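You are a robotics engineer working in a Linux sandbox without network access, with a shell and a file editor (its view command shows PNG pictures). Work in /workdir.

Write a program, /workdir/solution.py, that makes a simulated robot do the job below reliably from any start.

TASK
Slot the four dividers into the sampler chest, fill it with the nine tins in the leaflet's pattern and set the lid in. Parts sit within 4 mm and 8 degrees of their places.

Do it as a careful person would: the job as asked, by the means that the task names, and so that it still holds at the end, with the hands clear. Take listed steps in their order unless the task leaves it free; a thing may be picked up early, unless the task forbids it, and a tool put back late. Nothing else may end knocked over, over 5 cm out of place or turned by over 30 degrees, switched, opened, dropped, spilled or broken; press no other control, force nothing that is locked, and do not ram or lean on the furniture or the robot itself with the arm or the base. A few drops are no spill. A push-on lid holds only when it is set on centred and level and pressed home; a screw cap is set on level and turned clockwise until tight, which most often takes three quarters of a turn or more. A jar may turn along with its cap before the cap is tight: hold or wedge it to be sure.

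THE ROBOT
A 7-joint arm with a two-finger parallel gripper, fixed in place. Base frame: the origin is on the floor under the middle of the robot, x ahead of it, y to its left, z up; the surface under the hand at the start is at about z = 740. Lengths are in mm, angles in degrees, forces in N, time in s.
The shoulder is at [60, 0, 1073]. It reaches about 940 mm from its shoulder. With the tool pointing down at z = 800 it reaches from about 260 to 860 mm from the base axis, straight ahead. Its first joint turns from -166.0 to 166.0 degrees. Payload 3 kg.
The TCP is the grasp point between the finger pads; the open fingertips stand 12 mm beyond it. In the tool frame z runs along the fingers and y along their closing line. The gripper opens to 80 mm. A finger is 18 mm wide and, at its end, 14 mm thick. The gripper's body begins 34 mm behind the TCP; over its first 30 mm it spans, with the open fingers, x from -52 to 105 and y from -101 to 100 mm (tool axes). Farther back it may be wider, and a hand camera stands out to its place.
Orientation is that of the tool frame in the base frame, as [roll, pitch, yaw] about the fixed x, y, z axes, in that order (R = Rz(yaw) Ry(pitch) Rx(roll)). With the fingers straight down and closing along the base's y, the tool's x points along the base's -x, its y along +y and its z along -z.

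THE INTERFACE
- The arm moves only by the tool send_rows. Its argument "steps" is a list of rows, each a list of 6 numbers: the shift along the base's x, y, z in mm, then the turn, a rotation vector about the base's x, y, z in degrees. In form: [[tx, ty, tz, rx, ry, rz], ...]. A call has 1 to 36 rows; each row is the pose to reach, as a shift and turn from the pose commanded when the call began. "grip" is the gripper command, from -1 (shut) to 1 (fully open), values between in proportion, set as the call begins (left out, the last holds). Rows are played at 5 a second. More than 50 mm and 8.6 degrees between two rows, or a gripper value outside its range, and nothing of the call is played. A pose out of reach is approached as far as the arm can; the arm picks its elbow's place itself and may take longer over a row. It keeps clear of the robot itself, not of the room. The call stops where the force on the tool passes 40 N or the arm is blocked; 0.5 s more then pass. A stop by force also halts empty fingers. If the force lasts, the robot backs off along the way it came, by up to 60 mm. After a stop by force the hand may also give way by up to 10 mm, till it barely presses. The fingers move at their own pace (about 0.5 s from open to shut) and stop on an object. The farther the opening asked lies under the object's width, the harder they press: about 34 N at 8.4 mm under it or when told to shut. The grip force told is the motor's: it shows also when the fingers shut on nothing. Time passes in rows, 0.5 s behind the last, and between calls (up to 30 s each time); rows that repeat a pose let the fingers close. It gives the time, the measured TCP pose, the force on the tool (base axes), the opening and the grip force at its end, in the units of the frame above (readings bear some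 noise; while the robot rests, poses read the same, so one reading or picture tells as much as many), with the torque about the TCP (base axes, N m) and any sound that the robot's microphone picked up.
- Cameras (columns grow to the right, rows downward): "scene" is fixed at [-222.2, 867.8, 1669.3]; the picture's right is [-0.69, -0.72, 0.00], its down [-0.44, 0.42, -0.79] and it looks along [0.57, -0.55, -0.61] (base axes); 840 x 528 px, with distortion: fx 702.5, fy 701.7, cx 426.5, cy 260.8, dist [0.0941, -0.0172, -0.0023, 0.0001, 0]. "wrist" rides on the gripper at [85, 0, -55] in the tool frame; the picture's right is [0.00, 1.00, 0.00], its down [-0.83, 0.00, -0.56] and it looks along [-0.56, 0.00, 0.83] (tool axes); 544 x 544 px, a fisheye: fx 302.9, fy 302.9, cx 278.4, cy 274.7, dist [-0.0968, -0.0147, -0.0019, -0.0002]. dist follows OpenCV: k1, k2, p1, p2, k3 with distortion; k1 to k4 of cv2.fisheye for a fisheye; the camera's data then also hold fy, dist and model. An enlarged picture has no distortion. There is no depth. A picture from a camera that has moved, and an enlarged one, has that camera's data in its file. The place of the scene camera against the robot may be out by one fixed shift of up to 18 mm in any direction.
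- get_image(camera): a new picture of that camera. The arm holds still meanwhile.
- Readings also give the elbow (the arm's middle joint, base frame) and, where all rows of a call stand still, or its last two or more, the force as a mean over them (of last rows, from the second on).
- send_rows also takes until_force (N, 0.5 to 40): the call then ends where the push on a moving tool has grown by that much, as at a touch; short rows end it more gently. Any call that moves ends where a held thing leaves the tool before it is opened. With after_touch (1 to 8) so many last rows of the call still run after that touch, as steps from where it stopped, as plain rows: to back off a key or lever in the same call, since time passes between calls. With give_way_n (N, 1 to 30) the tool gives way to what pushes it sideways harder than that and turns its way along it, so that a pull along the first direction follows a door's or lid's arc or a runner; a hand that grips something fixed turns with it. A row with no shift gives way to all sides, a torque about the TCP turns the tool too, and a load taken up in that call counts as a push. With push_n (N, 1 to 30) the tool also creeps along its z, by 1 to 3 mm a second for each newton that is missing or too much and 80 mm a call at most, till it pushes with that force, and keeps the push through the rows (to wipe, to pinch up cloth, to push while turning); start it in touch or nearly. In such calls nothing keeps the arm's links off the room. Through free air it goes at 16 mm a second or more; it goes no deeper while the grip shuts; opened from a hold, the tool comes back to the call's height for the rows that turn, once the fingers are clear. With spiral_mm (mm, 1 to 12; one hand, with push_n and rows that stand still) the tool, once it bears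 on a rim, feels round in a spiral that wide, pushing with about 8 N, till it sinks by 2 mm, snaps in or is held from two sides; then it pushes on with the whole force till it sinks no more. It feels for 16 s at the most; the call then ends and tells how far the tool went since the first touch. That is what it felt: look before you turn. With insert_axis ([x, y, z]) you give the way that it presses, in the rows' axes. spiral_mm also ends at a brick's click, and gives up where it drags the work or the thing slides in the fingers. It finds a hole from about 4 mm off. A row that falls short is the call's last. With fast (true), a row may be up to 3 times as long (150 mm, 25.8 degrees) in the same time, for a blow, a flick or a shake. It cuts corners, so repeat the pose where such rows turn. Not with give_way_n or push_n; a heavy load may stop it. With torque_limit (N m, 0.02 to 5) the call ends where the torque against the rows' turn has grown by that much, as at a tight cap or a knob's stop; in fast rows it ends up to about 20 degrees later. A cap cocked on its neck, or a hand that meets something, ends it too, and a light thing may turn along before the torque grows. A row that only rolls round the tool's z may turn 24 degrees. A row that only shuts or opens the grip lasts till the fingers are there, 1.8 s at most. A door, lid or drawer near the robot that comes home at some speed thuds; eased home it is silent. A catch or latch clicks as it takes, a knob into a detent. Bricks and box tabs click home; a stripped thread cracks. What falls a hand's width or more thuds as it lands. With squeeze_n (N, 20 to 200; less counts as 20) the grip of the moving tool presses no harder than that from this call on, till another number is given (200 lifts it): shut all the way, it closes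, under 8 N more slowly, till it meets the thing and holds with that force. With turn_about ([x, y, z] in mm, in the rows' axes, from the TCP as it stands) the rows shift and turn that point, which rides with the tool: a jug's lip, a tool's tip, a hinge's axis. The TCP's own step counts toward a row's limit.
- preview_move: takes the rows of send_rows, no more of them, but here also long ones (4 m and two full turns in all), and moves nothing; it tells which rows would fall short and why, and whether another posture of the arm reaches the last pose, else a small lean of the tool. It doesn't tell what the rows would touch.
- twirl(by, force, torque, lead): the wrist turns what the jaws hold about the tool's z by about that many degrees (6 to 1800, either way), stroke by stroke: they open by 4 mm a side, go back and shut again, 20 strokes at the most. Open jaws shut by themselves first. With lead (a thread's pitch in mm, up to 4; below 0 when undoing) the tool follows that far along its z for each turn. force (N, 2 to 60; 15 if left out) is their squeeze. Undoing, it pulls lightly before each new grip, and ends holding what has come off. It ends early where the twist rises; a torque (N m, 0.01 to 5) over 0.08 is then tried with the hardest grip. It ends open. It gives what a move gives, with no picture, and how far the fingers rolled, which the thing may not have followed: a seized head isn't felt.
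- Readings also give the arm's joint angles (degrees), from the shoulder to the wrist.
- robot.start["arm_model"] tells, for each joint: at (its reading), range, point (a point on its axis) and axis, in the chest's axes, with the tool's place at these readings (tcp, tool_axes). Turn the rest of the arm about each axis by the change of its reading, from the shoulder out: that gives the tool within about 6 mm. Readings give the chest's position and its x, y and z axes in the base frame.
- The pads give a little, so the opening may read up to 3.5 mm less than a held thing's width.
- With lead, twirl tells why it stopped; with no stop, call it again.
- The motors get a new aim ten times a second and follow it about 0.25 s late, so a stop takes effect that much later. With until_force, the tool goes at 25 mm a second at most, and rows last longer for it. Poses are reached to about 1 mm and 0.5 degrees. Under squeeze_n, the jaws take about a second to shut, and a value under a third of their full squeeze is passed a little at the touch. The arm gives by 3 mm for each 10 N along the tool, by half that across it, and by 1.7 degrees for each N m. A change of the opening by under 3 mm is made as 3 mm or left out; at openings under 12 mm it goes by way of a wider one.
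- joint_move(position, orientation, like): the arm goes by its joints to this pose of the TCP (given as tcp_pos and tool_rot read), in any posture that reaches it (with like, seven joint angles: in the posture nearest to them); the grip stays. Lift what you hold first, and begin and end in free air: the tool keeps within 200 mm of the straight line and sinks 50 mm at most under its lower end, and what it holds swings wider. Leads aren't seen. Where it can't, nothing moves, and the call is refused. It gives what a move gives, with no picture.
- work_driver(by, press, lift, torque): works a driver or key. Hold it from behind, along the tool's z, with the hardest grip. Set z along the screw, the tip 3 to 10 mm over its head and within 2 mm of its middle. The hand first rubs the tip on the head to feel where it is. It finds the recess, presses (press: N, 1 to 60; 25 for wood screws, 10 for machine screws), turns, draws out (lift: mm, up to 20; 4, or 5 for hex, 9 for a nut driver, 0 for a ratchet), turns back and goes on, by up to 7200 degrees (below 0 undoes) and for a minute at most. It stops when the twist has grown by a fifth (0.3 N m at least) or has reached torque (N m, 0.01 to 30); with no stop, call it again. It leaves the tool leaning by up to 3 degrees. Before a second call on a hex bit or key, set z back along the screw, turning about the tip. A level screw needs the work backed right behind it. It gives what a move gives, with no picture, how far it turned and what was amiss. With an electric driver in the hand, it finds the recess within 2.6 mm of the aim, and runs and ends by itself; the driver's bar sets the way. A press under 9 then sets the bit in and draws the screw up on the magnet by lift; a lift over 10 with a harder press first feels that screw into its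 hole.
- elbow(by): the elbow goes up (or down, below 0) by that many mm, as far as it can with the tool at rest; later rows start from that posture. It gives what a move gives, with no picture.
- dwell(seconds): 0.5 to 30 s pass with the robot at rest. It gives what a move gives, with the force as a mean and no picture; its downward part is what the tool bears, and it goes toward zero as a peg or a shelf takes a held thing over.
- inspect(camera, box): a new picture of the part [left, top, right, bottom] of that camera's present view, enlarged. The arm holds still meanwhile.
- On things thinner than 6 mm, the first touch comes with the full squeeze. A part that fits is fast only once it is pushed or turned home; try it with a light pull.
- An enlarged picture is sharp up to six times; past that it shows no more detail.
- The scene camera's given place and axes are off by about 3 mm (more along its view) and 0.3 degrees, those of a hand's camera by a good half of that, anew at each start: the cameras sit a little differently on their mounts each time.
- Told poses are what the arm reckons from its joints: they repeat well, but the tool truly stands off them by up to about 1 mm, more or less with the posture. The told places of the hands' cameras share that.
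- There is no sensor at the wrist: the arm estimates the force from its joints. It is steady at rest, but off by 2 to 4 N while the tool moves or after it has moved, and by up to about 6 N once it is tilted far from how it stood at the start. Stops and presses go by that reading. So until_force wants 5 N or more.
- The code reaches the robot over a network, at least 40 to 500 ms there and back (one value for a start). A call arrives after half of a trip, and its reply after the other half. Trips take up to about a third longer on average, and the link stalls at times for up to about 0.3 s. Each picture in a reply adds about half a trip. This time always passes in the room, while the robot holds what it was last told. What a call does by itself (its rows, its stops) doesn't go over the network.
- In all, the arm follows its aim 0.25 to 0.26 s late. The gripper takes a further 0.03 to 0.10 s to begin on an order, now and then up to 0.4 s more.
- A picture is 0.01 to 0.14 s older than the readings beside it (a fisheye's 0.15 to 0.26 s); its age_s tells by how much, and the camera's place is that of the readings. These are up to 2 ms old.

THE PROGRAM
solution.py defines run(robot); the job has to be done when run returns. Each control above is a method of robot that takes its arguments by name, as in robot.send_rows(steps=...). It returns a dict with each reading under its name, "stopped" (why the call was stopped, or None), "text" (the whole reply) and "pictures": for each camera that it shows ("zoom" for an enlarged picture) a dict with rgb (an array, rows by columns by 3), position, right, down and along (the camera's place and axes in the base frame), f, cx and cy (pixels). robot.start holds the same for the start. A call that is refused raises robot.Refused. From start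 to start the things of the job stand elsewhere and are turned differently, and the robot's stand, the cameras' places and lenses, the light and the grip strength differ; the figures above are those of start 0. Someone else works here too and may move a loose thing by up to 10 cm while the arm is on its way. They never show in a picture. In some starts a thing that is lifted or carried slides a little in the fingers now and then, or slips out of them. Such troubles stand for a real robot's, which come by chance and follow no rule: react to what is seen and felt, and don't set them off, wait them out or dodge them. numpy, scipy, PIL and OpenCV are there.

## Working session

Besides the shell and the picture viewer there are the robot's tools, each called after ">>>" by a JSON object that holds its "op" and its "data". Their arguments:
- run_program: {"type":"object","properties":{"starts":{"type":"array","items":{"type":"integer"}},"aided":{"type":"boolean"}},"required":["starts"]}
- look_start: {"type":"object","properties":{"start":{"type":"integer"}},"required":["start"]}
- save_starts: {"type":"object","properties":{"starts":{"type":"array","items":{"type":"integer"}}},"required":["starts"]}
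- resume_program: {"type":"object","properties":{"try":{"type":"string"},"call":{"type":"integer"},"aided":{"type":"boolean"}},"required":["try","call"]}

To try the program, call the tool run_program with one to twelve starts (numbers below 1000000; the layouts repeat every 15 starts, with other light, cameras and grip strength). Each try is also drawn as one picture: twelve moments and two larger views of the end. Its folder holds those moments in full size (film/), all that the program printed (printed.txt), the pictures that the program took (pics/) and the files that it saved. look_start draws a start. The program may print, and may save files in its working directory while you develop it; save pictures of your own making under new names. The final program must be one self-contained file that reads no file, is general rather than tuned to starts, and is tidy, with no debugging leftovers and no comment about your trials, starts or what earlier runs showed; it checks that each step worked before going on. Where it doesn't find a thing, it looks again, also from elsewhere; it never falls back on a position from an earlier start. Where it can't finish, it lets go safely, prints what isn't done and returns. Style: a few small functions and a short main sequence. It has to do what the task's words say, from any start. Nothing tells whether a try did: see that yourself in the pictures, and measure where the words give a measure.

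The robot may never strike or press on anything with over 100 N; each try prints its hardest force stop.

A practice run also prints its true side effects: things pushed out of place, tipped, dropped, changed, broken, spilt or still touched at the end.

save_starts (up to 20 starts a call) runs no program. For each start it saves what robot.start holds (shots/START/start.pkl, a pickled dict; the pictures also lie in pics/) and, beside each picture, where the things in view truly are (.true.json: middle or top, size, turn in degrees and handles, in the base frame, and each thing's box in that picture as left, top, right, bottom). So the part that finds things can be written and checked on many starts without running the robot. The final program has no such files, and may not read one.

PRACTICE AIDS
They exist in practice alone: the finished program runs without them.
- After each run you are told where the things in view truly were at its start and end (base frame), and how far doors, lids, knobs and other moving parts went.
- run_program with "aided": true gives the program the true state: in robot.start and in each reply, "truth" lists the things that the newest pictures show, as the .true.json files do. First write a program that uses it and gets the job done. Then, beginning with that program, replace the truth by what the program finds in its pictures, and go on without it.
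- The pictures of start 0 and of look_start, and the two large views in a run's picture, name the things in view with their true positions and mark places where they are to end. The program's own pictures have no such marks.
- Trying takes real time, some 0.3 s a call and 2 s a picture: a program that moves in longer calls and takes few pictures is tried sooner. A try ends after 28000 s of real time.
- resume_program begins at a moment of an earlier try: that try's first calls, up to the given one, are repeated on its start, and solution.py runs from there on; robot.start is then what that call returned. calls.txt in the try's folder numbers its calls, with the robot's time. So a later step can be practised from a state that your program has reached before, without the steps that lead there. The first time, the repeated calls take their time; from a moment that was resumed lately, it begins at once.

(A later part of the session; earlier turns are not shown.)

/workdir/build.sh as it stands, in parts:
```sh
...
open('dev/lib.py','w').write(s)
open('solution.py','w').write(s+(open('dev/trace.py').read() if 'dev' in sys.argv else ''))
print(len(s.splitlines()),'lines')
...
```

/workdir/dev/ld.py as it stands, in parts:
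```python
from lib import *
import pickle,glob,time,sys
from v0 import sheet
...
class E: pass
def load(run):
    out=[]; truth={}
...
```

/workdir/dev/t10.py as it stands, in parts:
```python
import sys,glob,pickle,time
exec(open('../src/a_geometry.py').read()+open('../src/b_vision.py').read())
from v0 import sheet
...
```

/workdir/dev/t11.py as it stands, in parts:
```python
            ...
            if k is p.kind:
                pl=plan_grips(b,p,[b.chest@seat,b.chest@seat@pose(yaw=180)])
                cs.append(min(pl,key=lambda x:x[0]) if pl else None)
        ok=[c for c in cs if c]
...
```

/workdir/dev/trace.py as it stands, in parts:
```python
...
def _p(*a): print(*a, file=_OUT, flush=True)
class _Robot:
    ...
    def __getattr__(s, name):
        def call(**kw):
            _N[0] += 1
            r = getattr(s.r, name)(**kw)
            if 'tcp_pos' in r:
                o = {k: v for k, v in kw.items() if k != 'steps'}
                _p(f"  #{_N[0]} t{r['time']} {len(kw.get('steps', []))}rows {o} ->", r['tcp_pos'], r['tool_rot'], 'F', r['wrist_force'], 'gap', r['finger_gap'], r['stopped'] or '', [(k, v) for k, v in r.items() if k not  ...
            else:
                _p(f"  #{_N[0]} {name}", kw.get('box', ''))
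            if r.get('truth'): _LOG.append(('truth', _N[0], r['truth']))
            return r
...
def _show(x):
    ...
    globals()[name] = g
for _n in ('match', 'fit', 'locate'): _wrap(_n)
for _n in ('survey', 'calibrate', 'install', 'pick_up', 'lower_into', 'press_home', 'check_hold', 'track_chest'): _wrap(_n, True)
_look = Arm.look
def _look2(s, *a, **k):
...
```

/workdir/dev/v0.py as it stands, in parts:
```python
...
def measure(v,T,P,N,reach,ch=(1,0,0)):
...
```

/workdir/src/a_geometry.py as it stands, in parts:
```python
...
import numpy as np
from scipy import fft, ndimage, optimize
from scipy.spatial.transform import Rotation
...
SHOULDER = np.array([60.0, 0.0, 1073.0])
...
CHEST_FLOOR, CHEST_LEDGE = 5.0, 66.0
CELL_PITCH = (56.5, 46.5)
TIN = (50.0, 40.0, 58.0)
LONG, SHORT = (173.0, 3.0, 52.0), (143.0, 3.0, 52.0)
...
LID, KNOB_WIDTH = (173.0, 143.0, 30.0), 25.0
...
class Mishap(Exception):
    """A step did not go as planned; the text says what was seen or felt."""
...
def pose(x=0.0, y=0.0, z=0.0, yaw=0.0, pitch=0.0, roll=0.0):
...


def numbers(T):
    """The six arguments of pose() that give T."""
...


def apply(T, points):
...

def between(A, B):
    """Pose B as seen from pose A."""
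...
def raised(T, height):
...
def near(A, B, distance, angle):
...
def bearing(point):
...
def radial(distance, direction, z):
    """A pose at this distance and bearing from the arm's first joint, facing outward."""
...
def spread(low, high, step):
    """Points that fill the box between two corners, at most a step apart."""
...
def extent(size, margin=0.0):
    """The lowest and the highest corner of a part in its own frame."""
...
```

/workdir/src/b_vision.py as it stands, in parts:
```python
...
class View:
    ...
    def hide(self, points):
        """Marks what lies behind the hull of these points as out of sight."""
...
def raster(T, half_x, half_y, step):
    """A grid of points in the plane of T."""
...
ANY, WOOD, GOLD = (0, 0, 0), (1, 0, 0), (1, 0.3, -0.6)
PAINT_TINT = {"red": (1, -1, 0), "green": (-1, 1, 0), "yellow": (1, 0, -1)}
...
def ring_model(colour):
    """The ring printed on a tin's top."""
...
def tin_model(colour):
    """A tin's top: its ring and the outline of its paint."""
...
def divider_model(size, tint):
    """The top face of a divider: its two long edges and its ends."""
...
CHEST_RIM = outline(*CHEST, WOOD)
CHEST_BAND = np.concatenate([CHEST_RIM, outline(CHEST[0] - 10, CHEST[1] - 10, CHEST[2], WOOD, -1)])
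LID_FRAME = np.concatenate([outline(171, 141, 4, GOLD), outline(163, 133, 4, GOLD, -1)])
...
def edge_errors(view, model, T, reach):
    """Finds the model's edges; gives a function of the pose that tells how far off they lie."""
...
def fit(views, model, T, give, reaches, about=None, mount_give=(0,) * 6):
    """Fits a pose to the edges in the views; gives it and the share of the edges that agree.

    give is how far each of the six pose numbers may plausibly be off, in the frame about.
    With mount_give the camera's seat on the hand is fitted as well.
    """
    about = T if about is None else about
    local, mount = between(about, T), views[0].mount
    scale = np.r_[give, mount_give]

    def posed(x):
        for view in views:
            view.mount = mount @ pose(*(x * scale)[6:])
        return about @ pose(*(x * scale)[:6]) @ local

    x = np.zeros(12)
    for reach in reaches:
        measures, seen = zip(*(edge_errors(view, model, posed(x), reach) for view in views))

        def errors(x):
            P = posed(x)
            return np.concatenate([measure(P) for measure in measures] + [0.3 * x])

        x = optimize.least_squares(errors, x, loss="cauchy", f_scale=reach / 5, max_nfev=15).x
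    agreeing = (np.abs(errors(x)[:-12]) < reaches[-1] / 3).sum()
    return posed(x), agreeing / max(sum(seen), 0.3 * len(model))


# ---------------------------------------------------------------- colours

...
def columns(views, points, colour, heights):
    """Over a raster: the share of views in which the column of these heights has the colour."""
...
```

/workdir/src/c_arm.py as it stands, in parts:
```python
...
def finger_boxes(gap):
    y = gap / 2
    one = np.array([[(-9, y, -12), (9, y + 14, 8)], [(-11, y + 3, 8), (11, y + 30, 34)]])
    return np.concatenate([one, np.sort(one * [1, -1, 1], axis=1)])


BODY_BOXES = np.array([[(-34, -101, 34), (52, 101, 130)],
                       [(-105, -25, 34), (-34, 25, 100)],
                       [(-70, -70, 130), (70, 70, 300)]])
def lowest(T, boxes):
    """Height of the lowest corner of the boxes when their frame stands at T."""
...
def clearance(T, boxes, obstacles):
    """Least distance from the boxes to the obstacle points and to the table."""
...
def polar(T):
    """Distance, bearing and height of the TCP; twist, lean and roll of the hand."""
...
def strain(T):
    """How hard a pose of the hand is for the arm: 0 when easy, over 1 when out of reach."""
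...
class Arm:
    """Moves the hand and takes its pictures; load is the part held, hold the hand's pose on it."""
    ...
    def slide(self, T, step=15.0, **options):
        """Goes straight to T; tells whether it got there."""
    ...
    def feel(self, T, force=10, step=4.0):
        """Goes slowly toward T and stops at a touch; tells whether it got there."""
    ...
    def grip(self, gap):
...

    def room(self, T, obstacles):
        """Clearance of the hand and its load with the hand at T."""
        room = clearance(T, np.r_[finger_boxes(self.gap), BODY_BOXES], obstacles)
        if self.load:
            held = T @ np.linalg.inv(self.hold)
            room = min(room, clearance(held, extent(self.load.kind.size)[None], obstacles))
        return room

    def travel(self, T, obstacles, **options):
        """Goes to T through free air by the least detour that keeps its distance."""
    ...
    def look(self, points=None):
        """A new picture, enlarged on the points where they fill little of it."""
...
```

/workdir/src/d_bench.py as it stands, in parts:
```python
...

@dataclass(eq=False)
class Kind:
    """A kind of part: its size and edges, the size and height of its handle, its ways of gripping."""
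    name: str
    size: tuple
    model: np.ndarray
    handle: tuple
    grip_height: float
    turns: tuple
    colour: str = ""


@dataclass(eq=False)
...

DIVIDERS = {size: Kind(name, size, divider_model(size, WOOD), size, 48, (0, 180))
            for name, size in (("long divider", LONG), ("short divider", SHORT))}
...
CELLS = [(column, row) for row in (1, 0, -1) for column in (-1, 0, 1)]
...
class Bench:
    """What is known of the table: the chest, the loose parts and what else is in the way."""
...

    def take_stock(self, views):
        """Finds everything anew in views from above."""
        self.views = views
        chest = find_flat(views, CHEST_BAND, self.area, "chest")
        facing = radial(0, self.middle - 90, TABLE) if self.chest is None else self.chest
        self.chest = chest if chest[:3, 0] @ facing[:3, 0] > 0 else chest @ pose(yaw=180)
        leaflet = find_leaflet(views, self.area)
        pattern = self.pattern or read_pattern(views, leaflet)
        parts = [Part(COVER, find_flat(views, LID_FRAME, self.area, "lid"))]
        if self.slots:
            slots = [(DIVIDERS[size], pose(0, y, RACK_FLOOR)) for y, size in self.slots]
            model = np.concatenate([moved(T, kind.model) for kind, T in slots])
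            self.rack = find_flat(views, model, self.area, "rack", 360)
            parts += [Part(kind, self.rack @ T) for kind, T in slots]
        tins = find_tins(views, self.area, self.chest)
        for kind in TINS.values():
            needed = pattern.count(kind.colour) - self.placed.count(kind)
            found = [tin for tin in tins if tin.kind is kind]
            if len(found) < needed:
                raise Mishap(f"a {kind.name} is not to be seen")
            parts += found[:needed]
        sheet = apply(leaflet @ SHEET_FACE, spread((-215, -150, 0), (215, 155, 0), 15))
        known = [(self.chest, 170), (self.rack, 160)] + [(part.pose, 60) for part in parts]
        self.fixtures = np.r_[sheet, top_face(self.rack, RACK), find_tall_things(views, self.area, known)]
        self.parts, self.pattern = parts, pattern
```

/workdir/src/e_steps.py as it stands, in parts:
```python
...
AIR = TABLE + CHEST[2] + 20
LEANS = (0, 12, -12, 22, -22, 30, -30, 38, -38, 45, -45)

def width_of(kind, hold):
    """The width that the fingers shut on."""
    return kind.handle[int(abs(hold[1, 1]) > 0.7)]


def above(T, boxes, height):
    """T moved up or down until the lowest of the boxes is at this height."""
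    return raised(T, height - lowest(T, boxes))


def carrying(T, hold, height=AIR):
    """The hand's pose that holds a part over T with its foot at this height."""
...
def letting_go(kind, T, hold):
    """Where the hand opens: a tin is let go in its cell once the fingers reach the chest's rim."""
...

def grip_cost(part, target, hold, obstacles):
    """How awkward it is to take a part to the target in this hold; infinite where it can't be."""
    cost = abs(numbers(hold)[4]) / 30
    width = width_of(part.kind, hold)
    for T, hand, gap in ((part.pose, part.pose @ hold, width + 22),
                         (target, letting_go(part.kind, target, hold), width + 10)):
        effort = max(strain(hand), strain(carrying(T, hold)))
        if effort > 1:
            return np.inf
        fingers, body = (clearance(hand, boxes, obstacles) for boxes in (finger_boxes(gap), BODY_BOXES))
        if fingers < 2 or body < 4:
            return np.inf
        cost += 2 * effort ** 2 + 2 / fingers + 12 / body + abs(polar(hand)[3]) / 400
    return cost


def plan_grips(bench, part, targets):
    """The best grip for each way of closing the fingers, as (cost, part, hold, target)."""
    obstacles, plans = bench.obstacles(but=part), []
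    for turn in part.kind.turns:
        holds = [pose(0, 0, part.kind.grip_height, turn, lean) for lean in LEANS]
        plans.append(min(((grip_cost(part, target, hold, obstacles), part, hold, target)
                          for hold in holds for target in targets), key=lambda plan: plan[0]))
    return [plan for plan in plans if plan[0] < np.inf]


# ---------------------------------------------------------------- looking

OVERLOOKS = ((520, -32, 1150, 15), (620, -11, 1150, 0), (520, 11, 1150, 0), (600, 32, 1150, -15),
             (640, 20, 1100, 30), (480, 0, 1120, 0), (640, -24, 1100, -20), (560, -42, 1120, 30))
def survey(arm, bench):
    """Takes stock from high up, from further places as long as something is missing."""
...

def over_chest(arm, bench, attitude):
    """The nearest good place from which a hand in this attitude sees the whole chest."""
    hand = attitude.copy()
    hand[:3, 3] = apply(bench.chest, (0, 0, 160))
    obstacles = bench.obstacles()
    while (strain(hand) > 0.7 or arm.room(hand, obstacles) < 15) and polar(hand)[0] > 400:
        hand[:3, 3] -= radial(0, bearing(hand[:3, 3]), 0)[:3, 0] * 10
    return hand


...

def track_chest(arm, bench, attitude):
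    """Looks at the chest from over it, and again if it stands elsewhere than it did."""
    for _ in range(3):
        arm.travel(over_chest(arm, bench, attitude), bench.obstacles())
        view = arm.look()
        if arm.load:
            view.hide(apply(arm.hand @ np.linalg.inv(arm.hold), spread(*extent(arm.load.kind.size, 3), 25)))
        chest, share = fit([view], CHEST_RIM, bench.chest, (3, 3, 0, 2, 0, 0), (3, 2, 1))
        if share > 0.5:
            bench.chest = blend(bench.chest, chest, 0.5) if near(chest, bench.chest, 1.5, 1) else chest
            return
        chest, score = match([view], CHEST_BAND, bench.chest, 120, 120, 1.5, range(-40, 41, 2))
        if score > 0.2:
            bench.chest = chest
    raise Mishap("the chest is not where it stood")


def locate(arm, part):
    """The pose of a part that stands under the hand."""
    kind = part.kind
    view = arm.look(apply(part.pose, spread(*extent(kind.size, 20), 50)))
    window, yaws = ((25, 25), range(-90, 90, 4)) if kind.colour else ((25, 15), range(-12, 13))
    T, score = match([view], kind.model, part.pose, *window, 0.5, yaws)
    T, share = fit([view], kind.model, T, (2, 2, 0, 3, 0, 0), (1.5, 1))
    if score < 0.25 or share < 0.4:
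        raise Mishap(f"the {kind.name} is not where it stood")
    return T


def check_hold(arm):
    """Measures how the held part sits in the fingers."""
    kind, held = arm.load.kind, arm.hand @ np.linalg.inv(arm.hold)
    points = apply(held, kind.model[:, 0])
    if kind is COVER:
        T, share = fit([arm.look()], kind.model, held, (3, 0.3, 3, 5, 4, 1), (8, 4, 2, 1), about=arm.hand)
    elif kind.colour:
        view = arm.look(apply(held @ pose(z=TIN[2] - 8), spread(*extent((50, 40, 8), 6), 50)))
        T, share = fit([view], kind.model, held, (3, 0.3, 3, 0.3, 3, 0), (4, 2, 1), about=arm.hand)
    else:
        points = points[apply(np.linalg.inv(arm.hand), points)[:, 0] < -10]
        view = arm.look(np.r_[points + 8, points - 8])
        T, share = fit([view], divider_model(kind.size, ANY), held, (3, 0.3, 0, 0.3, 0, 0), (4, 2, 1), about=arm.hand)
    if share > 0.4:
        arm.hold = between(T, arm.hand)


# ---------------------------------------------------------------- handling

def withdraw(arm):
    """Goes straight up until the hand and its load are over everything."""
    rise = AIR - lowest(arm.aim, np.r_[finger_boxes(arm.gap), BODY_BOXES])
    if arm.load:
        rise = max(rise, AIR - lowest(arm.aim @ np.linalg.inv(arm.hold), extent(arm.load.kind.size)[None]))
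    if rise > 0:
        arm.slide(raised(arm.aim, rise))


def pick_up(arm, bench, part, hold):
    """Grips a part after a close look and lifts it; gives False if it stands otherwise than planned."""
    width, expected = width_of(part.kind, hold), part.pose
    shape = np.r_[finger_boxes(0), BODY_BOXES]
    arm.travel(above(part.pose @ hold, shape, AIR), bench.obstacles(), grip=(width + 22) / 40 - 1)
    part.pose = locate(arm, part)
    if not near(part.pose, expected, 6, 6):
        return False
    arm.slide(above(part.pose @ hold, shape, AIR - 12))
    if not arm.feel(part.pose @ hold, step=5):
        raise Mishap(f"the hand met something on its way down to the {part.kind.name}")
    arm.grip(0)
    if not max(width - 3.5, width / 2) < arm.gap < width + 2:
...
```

View /tmp/a.png

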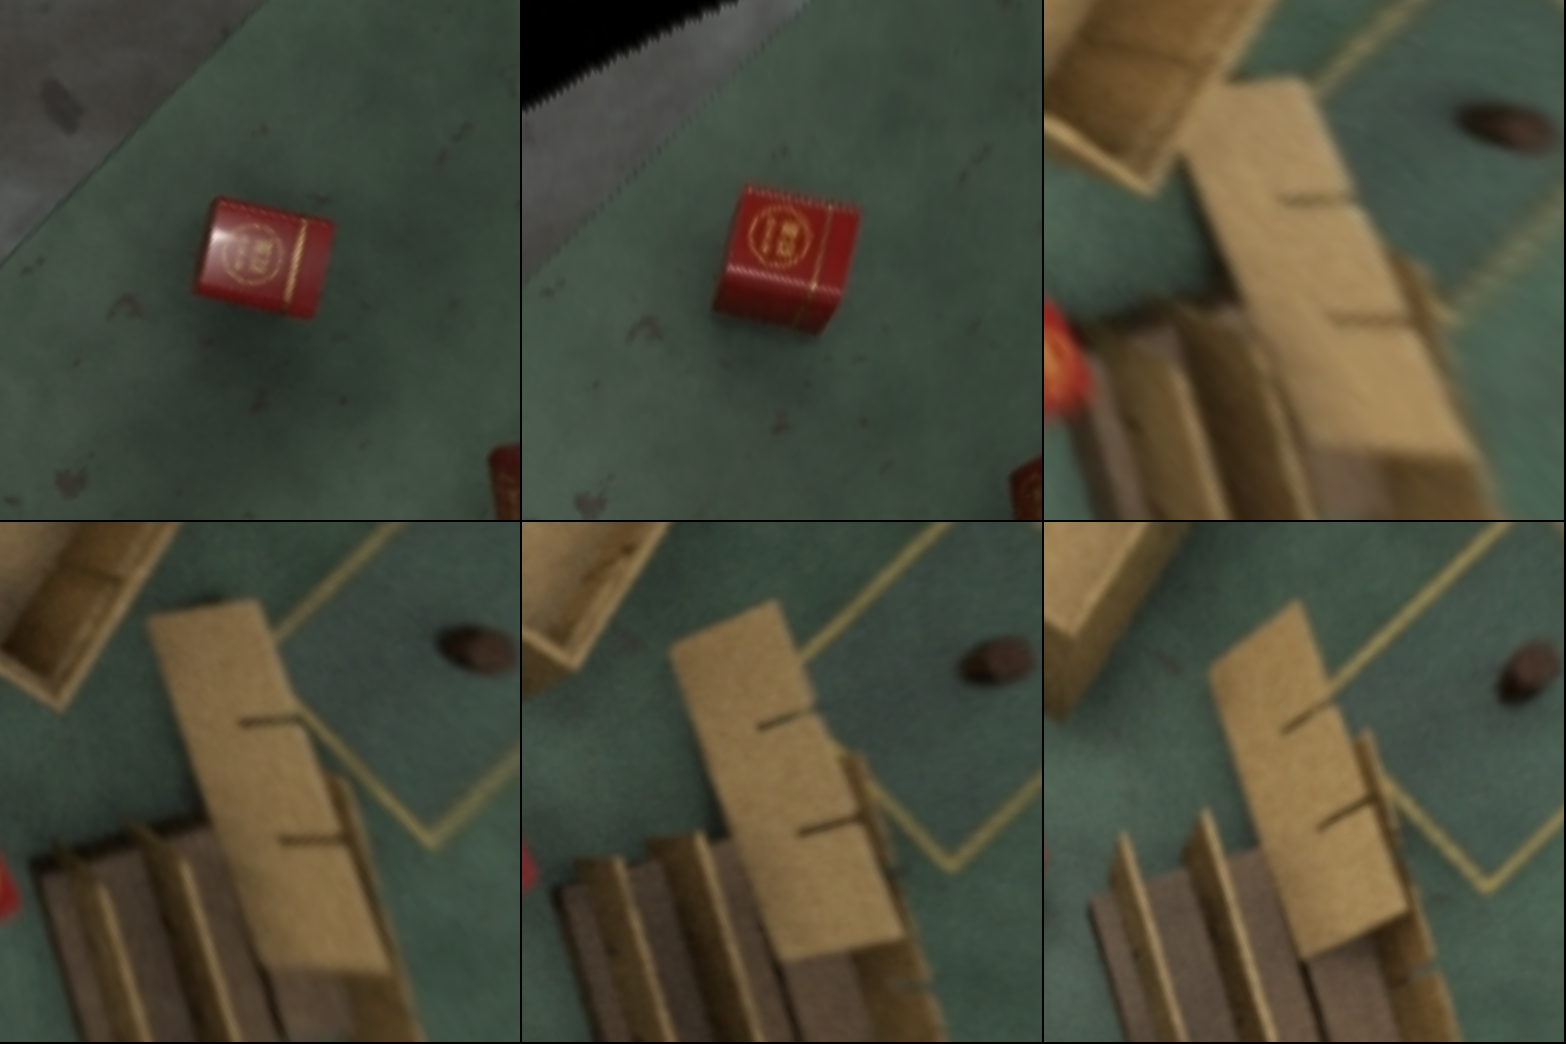

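```bash
cd /workdir; cat > dev/ed.py <<'EOF'
A,B,C,D,E=['/workdir/src/'+f for f in ('a_geometry.py','b_vision.py','c_arm.py','d_bench.py','e_steps.py')]
def sub(f,a,b,new):
    s=open(f).read(); i=s.index(a); j=s.index(b,i) if b else len(s); open(f,'w').write(s[:i]+new+s[j:])
def rep(f,a,b):
    s=open(f).read(); assert a in s,a; open(f,'w').write(s.replace(a,b))
EOF
PYTHONPATH=dev python3 - <<'EOF'
from ed import *
rep(C,'[(-11, y + 3, 8), (11, y + 30, 34)]','[(-11, y + 3, 11), (11, y + 30, 34)]')
rep(C,'(9, y + 14, 8)','(9, y + 14, 11)')
rep(C,'    def room(','''    def shape(self):
        return np.r_[finger_boxes(self.gap), BODY_BOXES]

    def held(self):
        """The pose of the load."""
        return self.hand @ np.linalg.inv(self.hold)

    def room(''')
rep(C,'clearance(T, np.r_[finger_boxes(self.gap), BODY_BOXES], obstacles)','clearance(T, self.shape(), obstacles)')
sub(B,'    x = np.zeros(12)','# ---------------------------------------------------------------- colours','''    x, free = np.zeros(12), np.eye(12)[scale > 0]
    for reach in reaches:
        measures, seen = zip(*(edge_errors(view, model, posed(x), reach) for view in views))

        def errors(x):
            P = posed(x)
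            return np.concatenate([measure(P) for measure in measures]) / reach

        for _ in range(4):
            error = errors(x)
            slopes = np.array([errors(x + 0.01 * step) - error for step in free]) / 0.01
            weighted = slopes / (1 + (5 * error) ** 2)
            x -= np.linalg.solve(weighted @ slopes.T + np.eye(len(free)), weighted @ error + free @ x) @ free
    agreeing = (np.abs(errors(x)) < 1 / 3).sum()
    return posed(x), agreeing / max(sum(seen), 0.3 * len(model))


''')
sub(D,'@dataclass(eq=False)\nclass Kind','@dataclass(eq=False)\nclass Part','''@dataclass(eq=False)
class Kind:
    """A kind of part: its size, its edges, the size of its handle, and the upright holds on it."""
    name: str
    size: tuple
    model: np.ndarray
    handle: tuple
    holds: list
    colour: str = ""


''')
sub(D,'DIVIDERS = {','CELLS =','''def holds(height, turn_step, shifts=(0,)):
    return [pose(shift, 0, height, turn) for turn in range(0, 360, turn_step) for shift in shifts]


DIVIDERS = {size: Kind(name, size, divider_model(size, WOOD), size, holds(44, 180, (0, -cell, cell)))
            for name, size, cell in (("long divider", LONG, 56.5), ("short divider", SHORT, 46.5))}
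TINS = {colour: Kind(f"{colour} tin", TIN, tin_model(colour), TIN, holds(50, 90), colour)
        for colour in PAINT_TINT}
COVER = Kind("lid", LID, LID_FRAME, (KNOB_WIDTH, KNOB_WIDTH), holds(22, 30))
''')
rep(D,'''    def take_stock(''','''    def free_spot(self):
        """The roomiest spot of bare table within easy reach."""
        points = raster(self.area, 250, 400, 10)
        bare = ndimage.minimum_filter(ndimage.median_filter(columns(self.views, points, "table", [0]), 3), 7)
        distance = np.linalg.norm(points[..., :2] - SHOULDER[:2], axis=-1)
        points = points[(bare > 0.4) & (distance > 440) & (distance < 720)]
        if not len(points):
            raise Mishap("there is no bare table to put a thing on")
        room = spatial.KDTree(self.obstacles()[:, :2]).query(points[:, :2])[0]
        return pose(*points[room.argmax()])

    def take_stock(''')
rep(A,'import fft, ndimage, optimize','import fft, ndimage, spatial')
sub(E,'def width_of','def above','''def width_of(kind, hold):
    """The width of a part's handle along the closing line."""
    return KNOB_WIDTH if kind is COVER else round(np.abs(hold[:2, 1]) @ kind.handle[:2])


''')
sub(E,'def grip_cost','# ---------------------------------------------------------------- looking','''def grip_cost(part, target, hold, obstacles):
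    """How awkward it is to take a part to the target in this hold; infinite where it can't be."""
    cost = abs(numbers(hold)[4]) / 30 + abs(hold[0, 3]) / 30
    width = width_of(part.kind, hold)
    for T, hand, gap in ((part.pose, part.pose @ hold, min(width + 18, 80)),
                         (target, letting_go(part.kind, target, hold), width + 10)):
        effort = max(strain(hand), strain(carrying(T, hold)))
        if effort > 1:
            return np.inf
        fingers, body = (clearance(hand, boxes, obstacles) for boxes in (finger_boxes(gap), BODY_BOXES))
        if fingers < 2 or body < 4:
            return np.inf
        cost += 2 * effort ** 2 + 2 / fingers + 12 / body + abs(polar(hand)[3]) / 400
    return cost


def plan_grips(bench, parts, targets, upright_holds):
    """For each part and upright hold, the best lean and target: (part, hold, target), best first."""
    plans = []
    for part in parts:
        obstacles = bench.obstacles(but=part)
        for upright in upright_holds:
            options = [(upright @ pose(pitch=lean), target) for lean in LEANS for target in targets]
            costs = [grip_cost(part, target, hold, obstacles) for hold, target in options]
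            plans.append((min(costs), part, *options[np.argmin(costs)]))
    return [plan[1:] for plan in sorted(plans, key=lambda plan: plan[0]) if plan[0] < np.inf]


''')
sub(E,'def over_chest','def track_chest','''def over_chest(arm, bench, attitude, offset=(0, 0, 0)):
    """The nearest good place from which a hand in this attitude sees the whole chest."""
    hand = attitude.copy()
    hand[:3, 3] = apply(bench.chest, (0, 0, 160)) + attitude[:3, :3] @ offset
    obstacles = bench.obstacles()
    while (strain(hand) > 0.7 or arm.room(hand, obstacles) < 15) and polar(hand)[0] > 400:
        hand[:3, 3] -= radial(0, bearing(hand[:3, 3]), 0)[:3, 0] * 10
    return hand


def calibrate(arm, bench):
    """Fits the camera's seat on the hand to views of the chest from four sides."""
    stations = ((-90, (10, 45, 0)), (0, (45, -35, 40)), (90, (10, -45, 0)), (180, (45, 35, 40)))
    for _ in range(3):
        views = []
        for twist, offset in stations:
            attitude = pose(yaw=bearing(bench.chest[:3, 3]) + twist)
            arm.travel(over_chest(arm, bench, attitude, offset), bench.obstacles())
            views.append(arm.look())
        chest = match(views, CHEST_BAND, bench.chest, 120, 120, 2, range(-30, 31, 2))[0]
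        bench.chest, share = fit(views, CHEST_RIM, chest, (5, 5, 0, 3, 0, 0), (8, 5, 3, 1.5, 1),
                                 mount_give=(2, 2, 2, 0.1, 0.1, 0.1))
        if share > 0.65 and near(views[0].mount, np.eye(4), 12, 1):
            arm.mount = views[0].mount
            return
    raise Mishap("the views of the chest do not agree")


''')
rep(E,'''        if arm.load:
            view.hide(apply(arm.hand @ np.linalg.inv(arm.hold), spread''','''        if arm.load and arm.load.kind is not COVER:
            view.hide(apply(arm.held(), spread''')
rep(E,'range(-90, 90, 4)','range(-90, 90, 3)')
sub(E,'def check_hold',None,'''def check_hold(arm):
    """Measures how the held part sits in the fingers."""
    kind, held = arm.load.kind, arm.held()
    if kind is COVER:
        T, share = fit([arm.look()], kind.model, held, (3, 0.3, 3, 5, 4, 1), (8, 4, 2, 1), about=arm.hand)
    elif kind.colour:
        views, ring = [arm.look(apply(held, spread((-30, -30, 50), (30, 30, 60), 60)))], ring_model(kind.colour)
        slides = (raised(arm.hand, -drop) @ pose(pitch=pitch) @ np.linalg.inv(arm.hold)
                  for drop in (0, -2.5, 2.5, 5, 8, 11) for pitch in (0, -3, 3, -6, 6, -10, 10))
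        T, _ = max((match(views, ring, T, 14, 14, 0.5) for T in slides), key=lambda found: found[1])
        T, share = fit(views, ring, T, (5, 1, 5, 0, 5, 0), (1.5, 1, 0.7), about=T @ arm.hold)
    else:
        points = apply(held, kind.model[:, 0])
        points = points[apply(np.linalg.inv(arm.hand), points)[:, 0] < -10]
        view = arm.look(np.r_[points + 12, points - 12])
        T, share = fit([view], divider_model(kind.size, ANY), held, (3, 0.3, 0, 0.3, 0, 0), (4, 2, 1), about=arm.hand)
    if share > 0.55:
        arm.hold = between(T, arm.hand)


# ---------------------------------------------------------------- handling

def withdraw(arm, height=AIR):
    """Goes straight up until the hand and its load are over everything."""
    rise = height - lowest(arm.aim, arm.shape())
    if arm.load:
        rise = max(rise, height - lowest(arm.held(), extent(arm.load.kind.size)[None]))
    if rise > 1:
        arm.slide(raised(arm.aim, rise))


def let_go(arm):
    top = arm.held()[2, 3] + arm.load.kind.size[2]
    arm.load = None
    arm.grip(arm.gap + 11)
    withdraw(arm, max(AIR, top + 8))


def pick_up(arm, bench, part, hold):
    """Grips a part after a close look and lifts it; gives False if it stands otherwise than planned."""
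    kind, expected = part.kind, part.pose
    width, height = width_of(kind, hold), max(AIR, expected[2, 3] + kind.size[2] + 25)
    arm.travel(above(expected @ hold, arm.shape(), height), bench.obstacles(), grip=min((width + 18) / 40 - 1, 1))
    part.pose = locate(arm, part)
    if not near(part.pose, expected, 6, 6):
        return False
    arm.slide(above(part.pose @ hold, arm.shape(), height - 12))
    if not arm.feel(part.pose @ hold, step=5):
        raise Mishap(f"the hand met something on its way down to the {kind.name}")
    arm.grip(0)
    least = width if width in kind.handle else kind.handle[1]
    if not max(least - 3.5, least / 2) < arm.gap < width + 2:
        gap = arm.gap
        arm.grip(width + 18)
        raise Mishap(f"the fingers shut to {gap} mm on the {kind.name}")
    arm.load, arm.hold = part, between(part.pose, arm.hand)
    bench.parts.remove(part)
    withdraw(arm)
    return True


def set_down(arm, bench, target):
    """Puts the load down outside the chest."""
    part = arm.load
    arm.travel(carrying(target, arm.hold), bench.obstacles())
    arm.feel(raised(target @ arm.hold, -2))
    if arm.held()[2, 3] > target[2, 3] + 15:
        withdraw(arm)
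        raise Mishap(f"something is in the way of putting the {part.kind.name} down")
    let_go(arm)
    part.pose = target
    bench.parts.append(part)


def bring_nearer(arm, bench, tins):
    """Moves a tin that no grip takes to its cell to a spot where every grip is open."""
    spot = bench.free_spot()
    targets = [spot @ pose(yaw=yaw) for yaw in range(0, 360, 45)]
    plans = plan_grips(bench, tins, targets, holds(54, 90)) or plan_grips(bench, tins, targets, holds(54, 15))
    if not plans:
        raise Mishap(f"a {tins[0].kind.name} is out of reach")
    tin, hold, target = plans[0]
    if pick_up(arm, bench, tin, hold):
        set_down(arm, bench, target)


def fetch(arm, bench, kind, seat, attempt):
    """Picks up the handiest part of a kind; gives the seat, turned as it suits the grip."""
    parts = [part for part in bench.parts if part.kind is kind]
    for _ in range(6):
        plans = plan_grips(bench, parts, [bench.chest @ seat @ pose(yaw=yaw) for yaw in (0, 180)], kind.holds)
        if plans:
            part, hold, target = plans[attempt // 2 % len(plans)]
            if pick_up(arm, bench, part, hold):
                return between(bench.chest, target)
            parts = [part]
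        elif kind.colour:
            bring_nearer(arm, bench, parts)
    raise Mishap(f"no grip takes a {kind.name} to its place")


def lower_into(arm, bench, seat):
    """Lowers the held part into its seat, looking anew each time that it catches on something."""
    kind = arm.load.kind
    for _ in range(4):
        track_chest(arm, bench, bench.chest @ seat @ arm.hold)
        target = bench.chest @ seat
        arm.travel(carrying(target, arm.hold), bench.obstacles())
        check_hold(arm)
        arm.slide(carrying(target, arm.hold, AIR - 10))
        end = letting_go(kind, target, arm.hold)
        arm.feel(end if kind.colour else raised(end, -2), step=3)
        if arm.hand[2, 3] - end[2, 3] < (3 if kind is COVER else 12):
            return
        withdraw(arm)
    raise Mishap(f"the {kind.name} catches on its way in")


def press_home(arm, kind, target):
    """Presses on a part's top with shut fingers; gives how far over its right height it lies."""
    tips = finger_boxes(0)[::2]
    corners = spread(tips[1, 0], tips[0, 1], 50) @ arm.aim[:3, :3].T
    hand = arm.aim.copy()
    hand[:3, 3] = apply(target, (arm.hold[0, 3], 0, kind.size[2]))
    hand[:3, 3] -= corners[corners[:, 2] < corners[:, 2].min() + 2].mean(0)
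    arm.slide(raised(hand, arm.aim[2, 3] - hand[2, 3]), grip=-1)
    arm.feel(raised(hand, -7), step=3)
    height = arm.hand[2, 3] - hand[2, 3]
    withdraw(arm, AIR + 15)
    return height


def install(arm, bench, kind, seat):
    """Brings a part of this kind into a seat in the chest, starting afresh after a mishap."""
    for attempt in range(2):
        try:
            if attempt:
                survey(arm, bench)
            seat = fetch(arm, bench, kind, seat, attempt)
            part = arm.load
            lower_into(arm, bench, seat)
            let_go(arm)
            if abs(press_home(arm, kind, bench.chest @ seat)) > 2.5:
                raise Mishap(f"the {kind.name} does not sit at its height")
            bench.placed.append(kind)
            if kind in DIVIDERS.values():
                bench.slots.remove(min(bench.slots, key=lambda slot: abs(slot[0] - between(bench.rack, part.pose)[1, 3])))
            return
        except Mishap as mishap:
            print(f"{kind.name}: {mishap}")
            withdraw(arm)
            if arm.load:
                set_down(arm, bench, arm.load.pose)
    raise Mishap(f"the {kind.name} could not be put in")


def assembly_steps(pattern):
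    """The parts in the leaflet's order, each with its seat in the chest's frame."""
    x, y = CELL_PITCH
    steps = [(DIVIDERS[LONG], pose(0, side * y / 2, CHEST_FLOOR)) for side in (1, -1)]
    steps += [(DIVIDERS[SHORT], pose(side * x / 2, 0, CHEST_FLOOR, 90)) for side in (-1, 1)]
    steps += [(TINS[colour], pose(column * x, row * y, CHEST_FLOOR))
              for colour, (column, row) in zip(pattern, CELLS)]
    return steps + [(COVER, pose(z=CHEST_LEDGE))]


def run(robot):
    arm, bench = Arm(robot), Bench(robot)
    try:
        survey(arm, bench)
        calibrate(arm, bench)
        for kind, seat in assembly_steps(bench.pattern):
            install(arm, bench, kind, seat)
        print("The chest is assembled.")
    except (Mishap, robot.Refused) as mishap:
        print(f"Not finished: {mishap}; {len(bench.placed)} of 14 parts are in.")
    arm.slide(raised(arm.aim, 40))
''')
T='dev/trace.py'
rep(T,"r['stopped'] or '', [(k, v) for k, v in r.items() if k not in _KNOWN] or '')","(r['stopped'] or '').replace('the force on the tool changed by as much as was asked; the commanded pose now lies on the row\\'s line, as far along as the tool got', 'TOUCH'), [(k, v) for k, v in r.items() if k not in _KNOWN and not k.startswith('stopped')] or '')")
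rep(T,"for _n in ('match', 'fit', 'locate')","for _n in ('fit', 'locate')")
rep(T,"'track_chest'","'track_chest', 'set_down', 'bring_nearer'")
rep(T,"_look = Arm.look","""_match = match
def match(*a, **k):
    r = _match(*a, **k)
    if len(a[1]) != 96: _p('    match =', _show(r))
    return r
_look = Arm.look""")
EOF
./build.sh dev; cd dev; cat > t18.py <<'EOF'
from ld import *
for r in ('007_start34','007_start32','006_start37'):
    L=load(r); V=[view(x,np.eye(4)) for x in L if 10<=x.n<=16]; t=[t for t in L[5].truth if t['name']=='sampler chest'][0]
    T,s=fit(V,CHEST_RIM,pose(*t['centre'][:2],740,t['yaw'])@pose(2,1,0,1.5),(5,5,0,3,0,0),(8,5,3,1.5,1),mount_give=(2,2,2,.1,.1,.1)); print(numbers(T),s,numbers(V[0].mount),t['centre'],t['yaw'])
EOF
python3 t18.py; sed -i 's/pl=plan_grips(b,p,\[b.chest@seat,b.chest@seat@pose(yaw=180)\])/pl=plan_grips(b,[p],[b.chest@seat,b.chest@seat@pose(yaw=180)],p.kind.holds)/; s/cs.append(min(pl,key=lambda x:x\[0\]) if pl else None)/cs.append((grip_cost(p,pl[0][2],pl[0][1],b.obstacles(p)),0,pl[0][1]) if pl else None)/; s/>2.5:/>6:/' t11.py; python3 t11.py
```

```text
948 lines
[390.25 501.61 740.   -39.62   0.     0.  ] 0.8236658932714617 [ 3.37 -0.55 -3.19 -0.    0.03 -0.  ] [391.0, 502.0, 776.0] -40.0
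[ 408.16  611.26  740.   -170.84    0.      0.  ] 0.8518518518518519 [-0.82 -0.94 -0.4  -0.    0.07 -0.04] [408.0, 613.0, 776.0] -171.0
[407.91 465.4  740.   -41.56   0.     0.  ] 0.8773148148148148 [-1.78  1.11  4.46  0.01  0.07 -0.02] [408.0, 465.0, 776.0] -42.0
0 14 chest r566 tw77 z0 1079.3  3.4
1 14 chest r777 tw159 z0 1005.3 red tin r746 ok9/9 cost1.1-6.3 leans[-12, 0, 22] | red tin r697 ok7/9 cost1.5-6.9 leans[0, 22] | red tin r769 ok7/9 cost1.6-7.6 leans[0, 22] | red tin r856 ok6/9 cost5.9-7.7 leans[22] 2.9
2 14 chest r705 tw129 z0 1062.6  3.4
3 14 chest r591 tw82 z0 1049.9  3.4
4 14 chest r601 tw83 z0 1071.7  3.5
5 14 chest r605 tw164 z0 1074.6  3.4
6 14 chest r663 tw158 z0 1101.5 red tin r871 ok0/9  3.5
7 14 chest r582 tw85 z0 1016.9  3.6
8 14 chest r706 tw123 z0 1056.3  3.2
9 14 chest r686 tw75 z0 1059.9  3.7
10 14 chest r667 tw175 z0 1015.0 red tin r822 ok0/9  3.5
11 14 chest r670 tw153 z0 1025.8  3.1
12 14 chest r676 tw72 z0 1103.0  3.8
13 14 chest r440 tw173 z0 1094.1  3.7
14 14 chest r715 tw72 z0 1107.5  3.6
```

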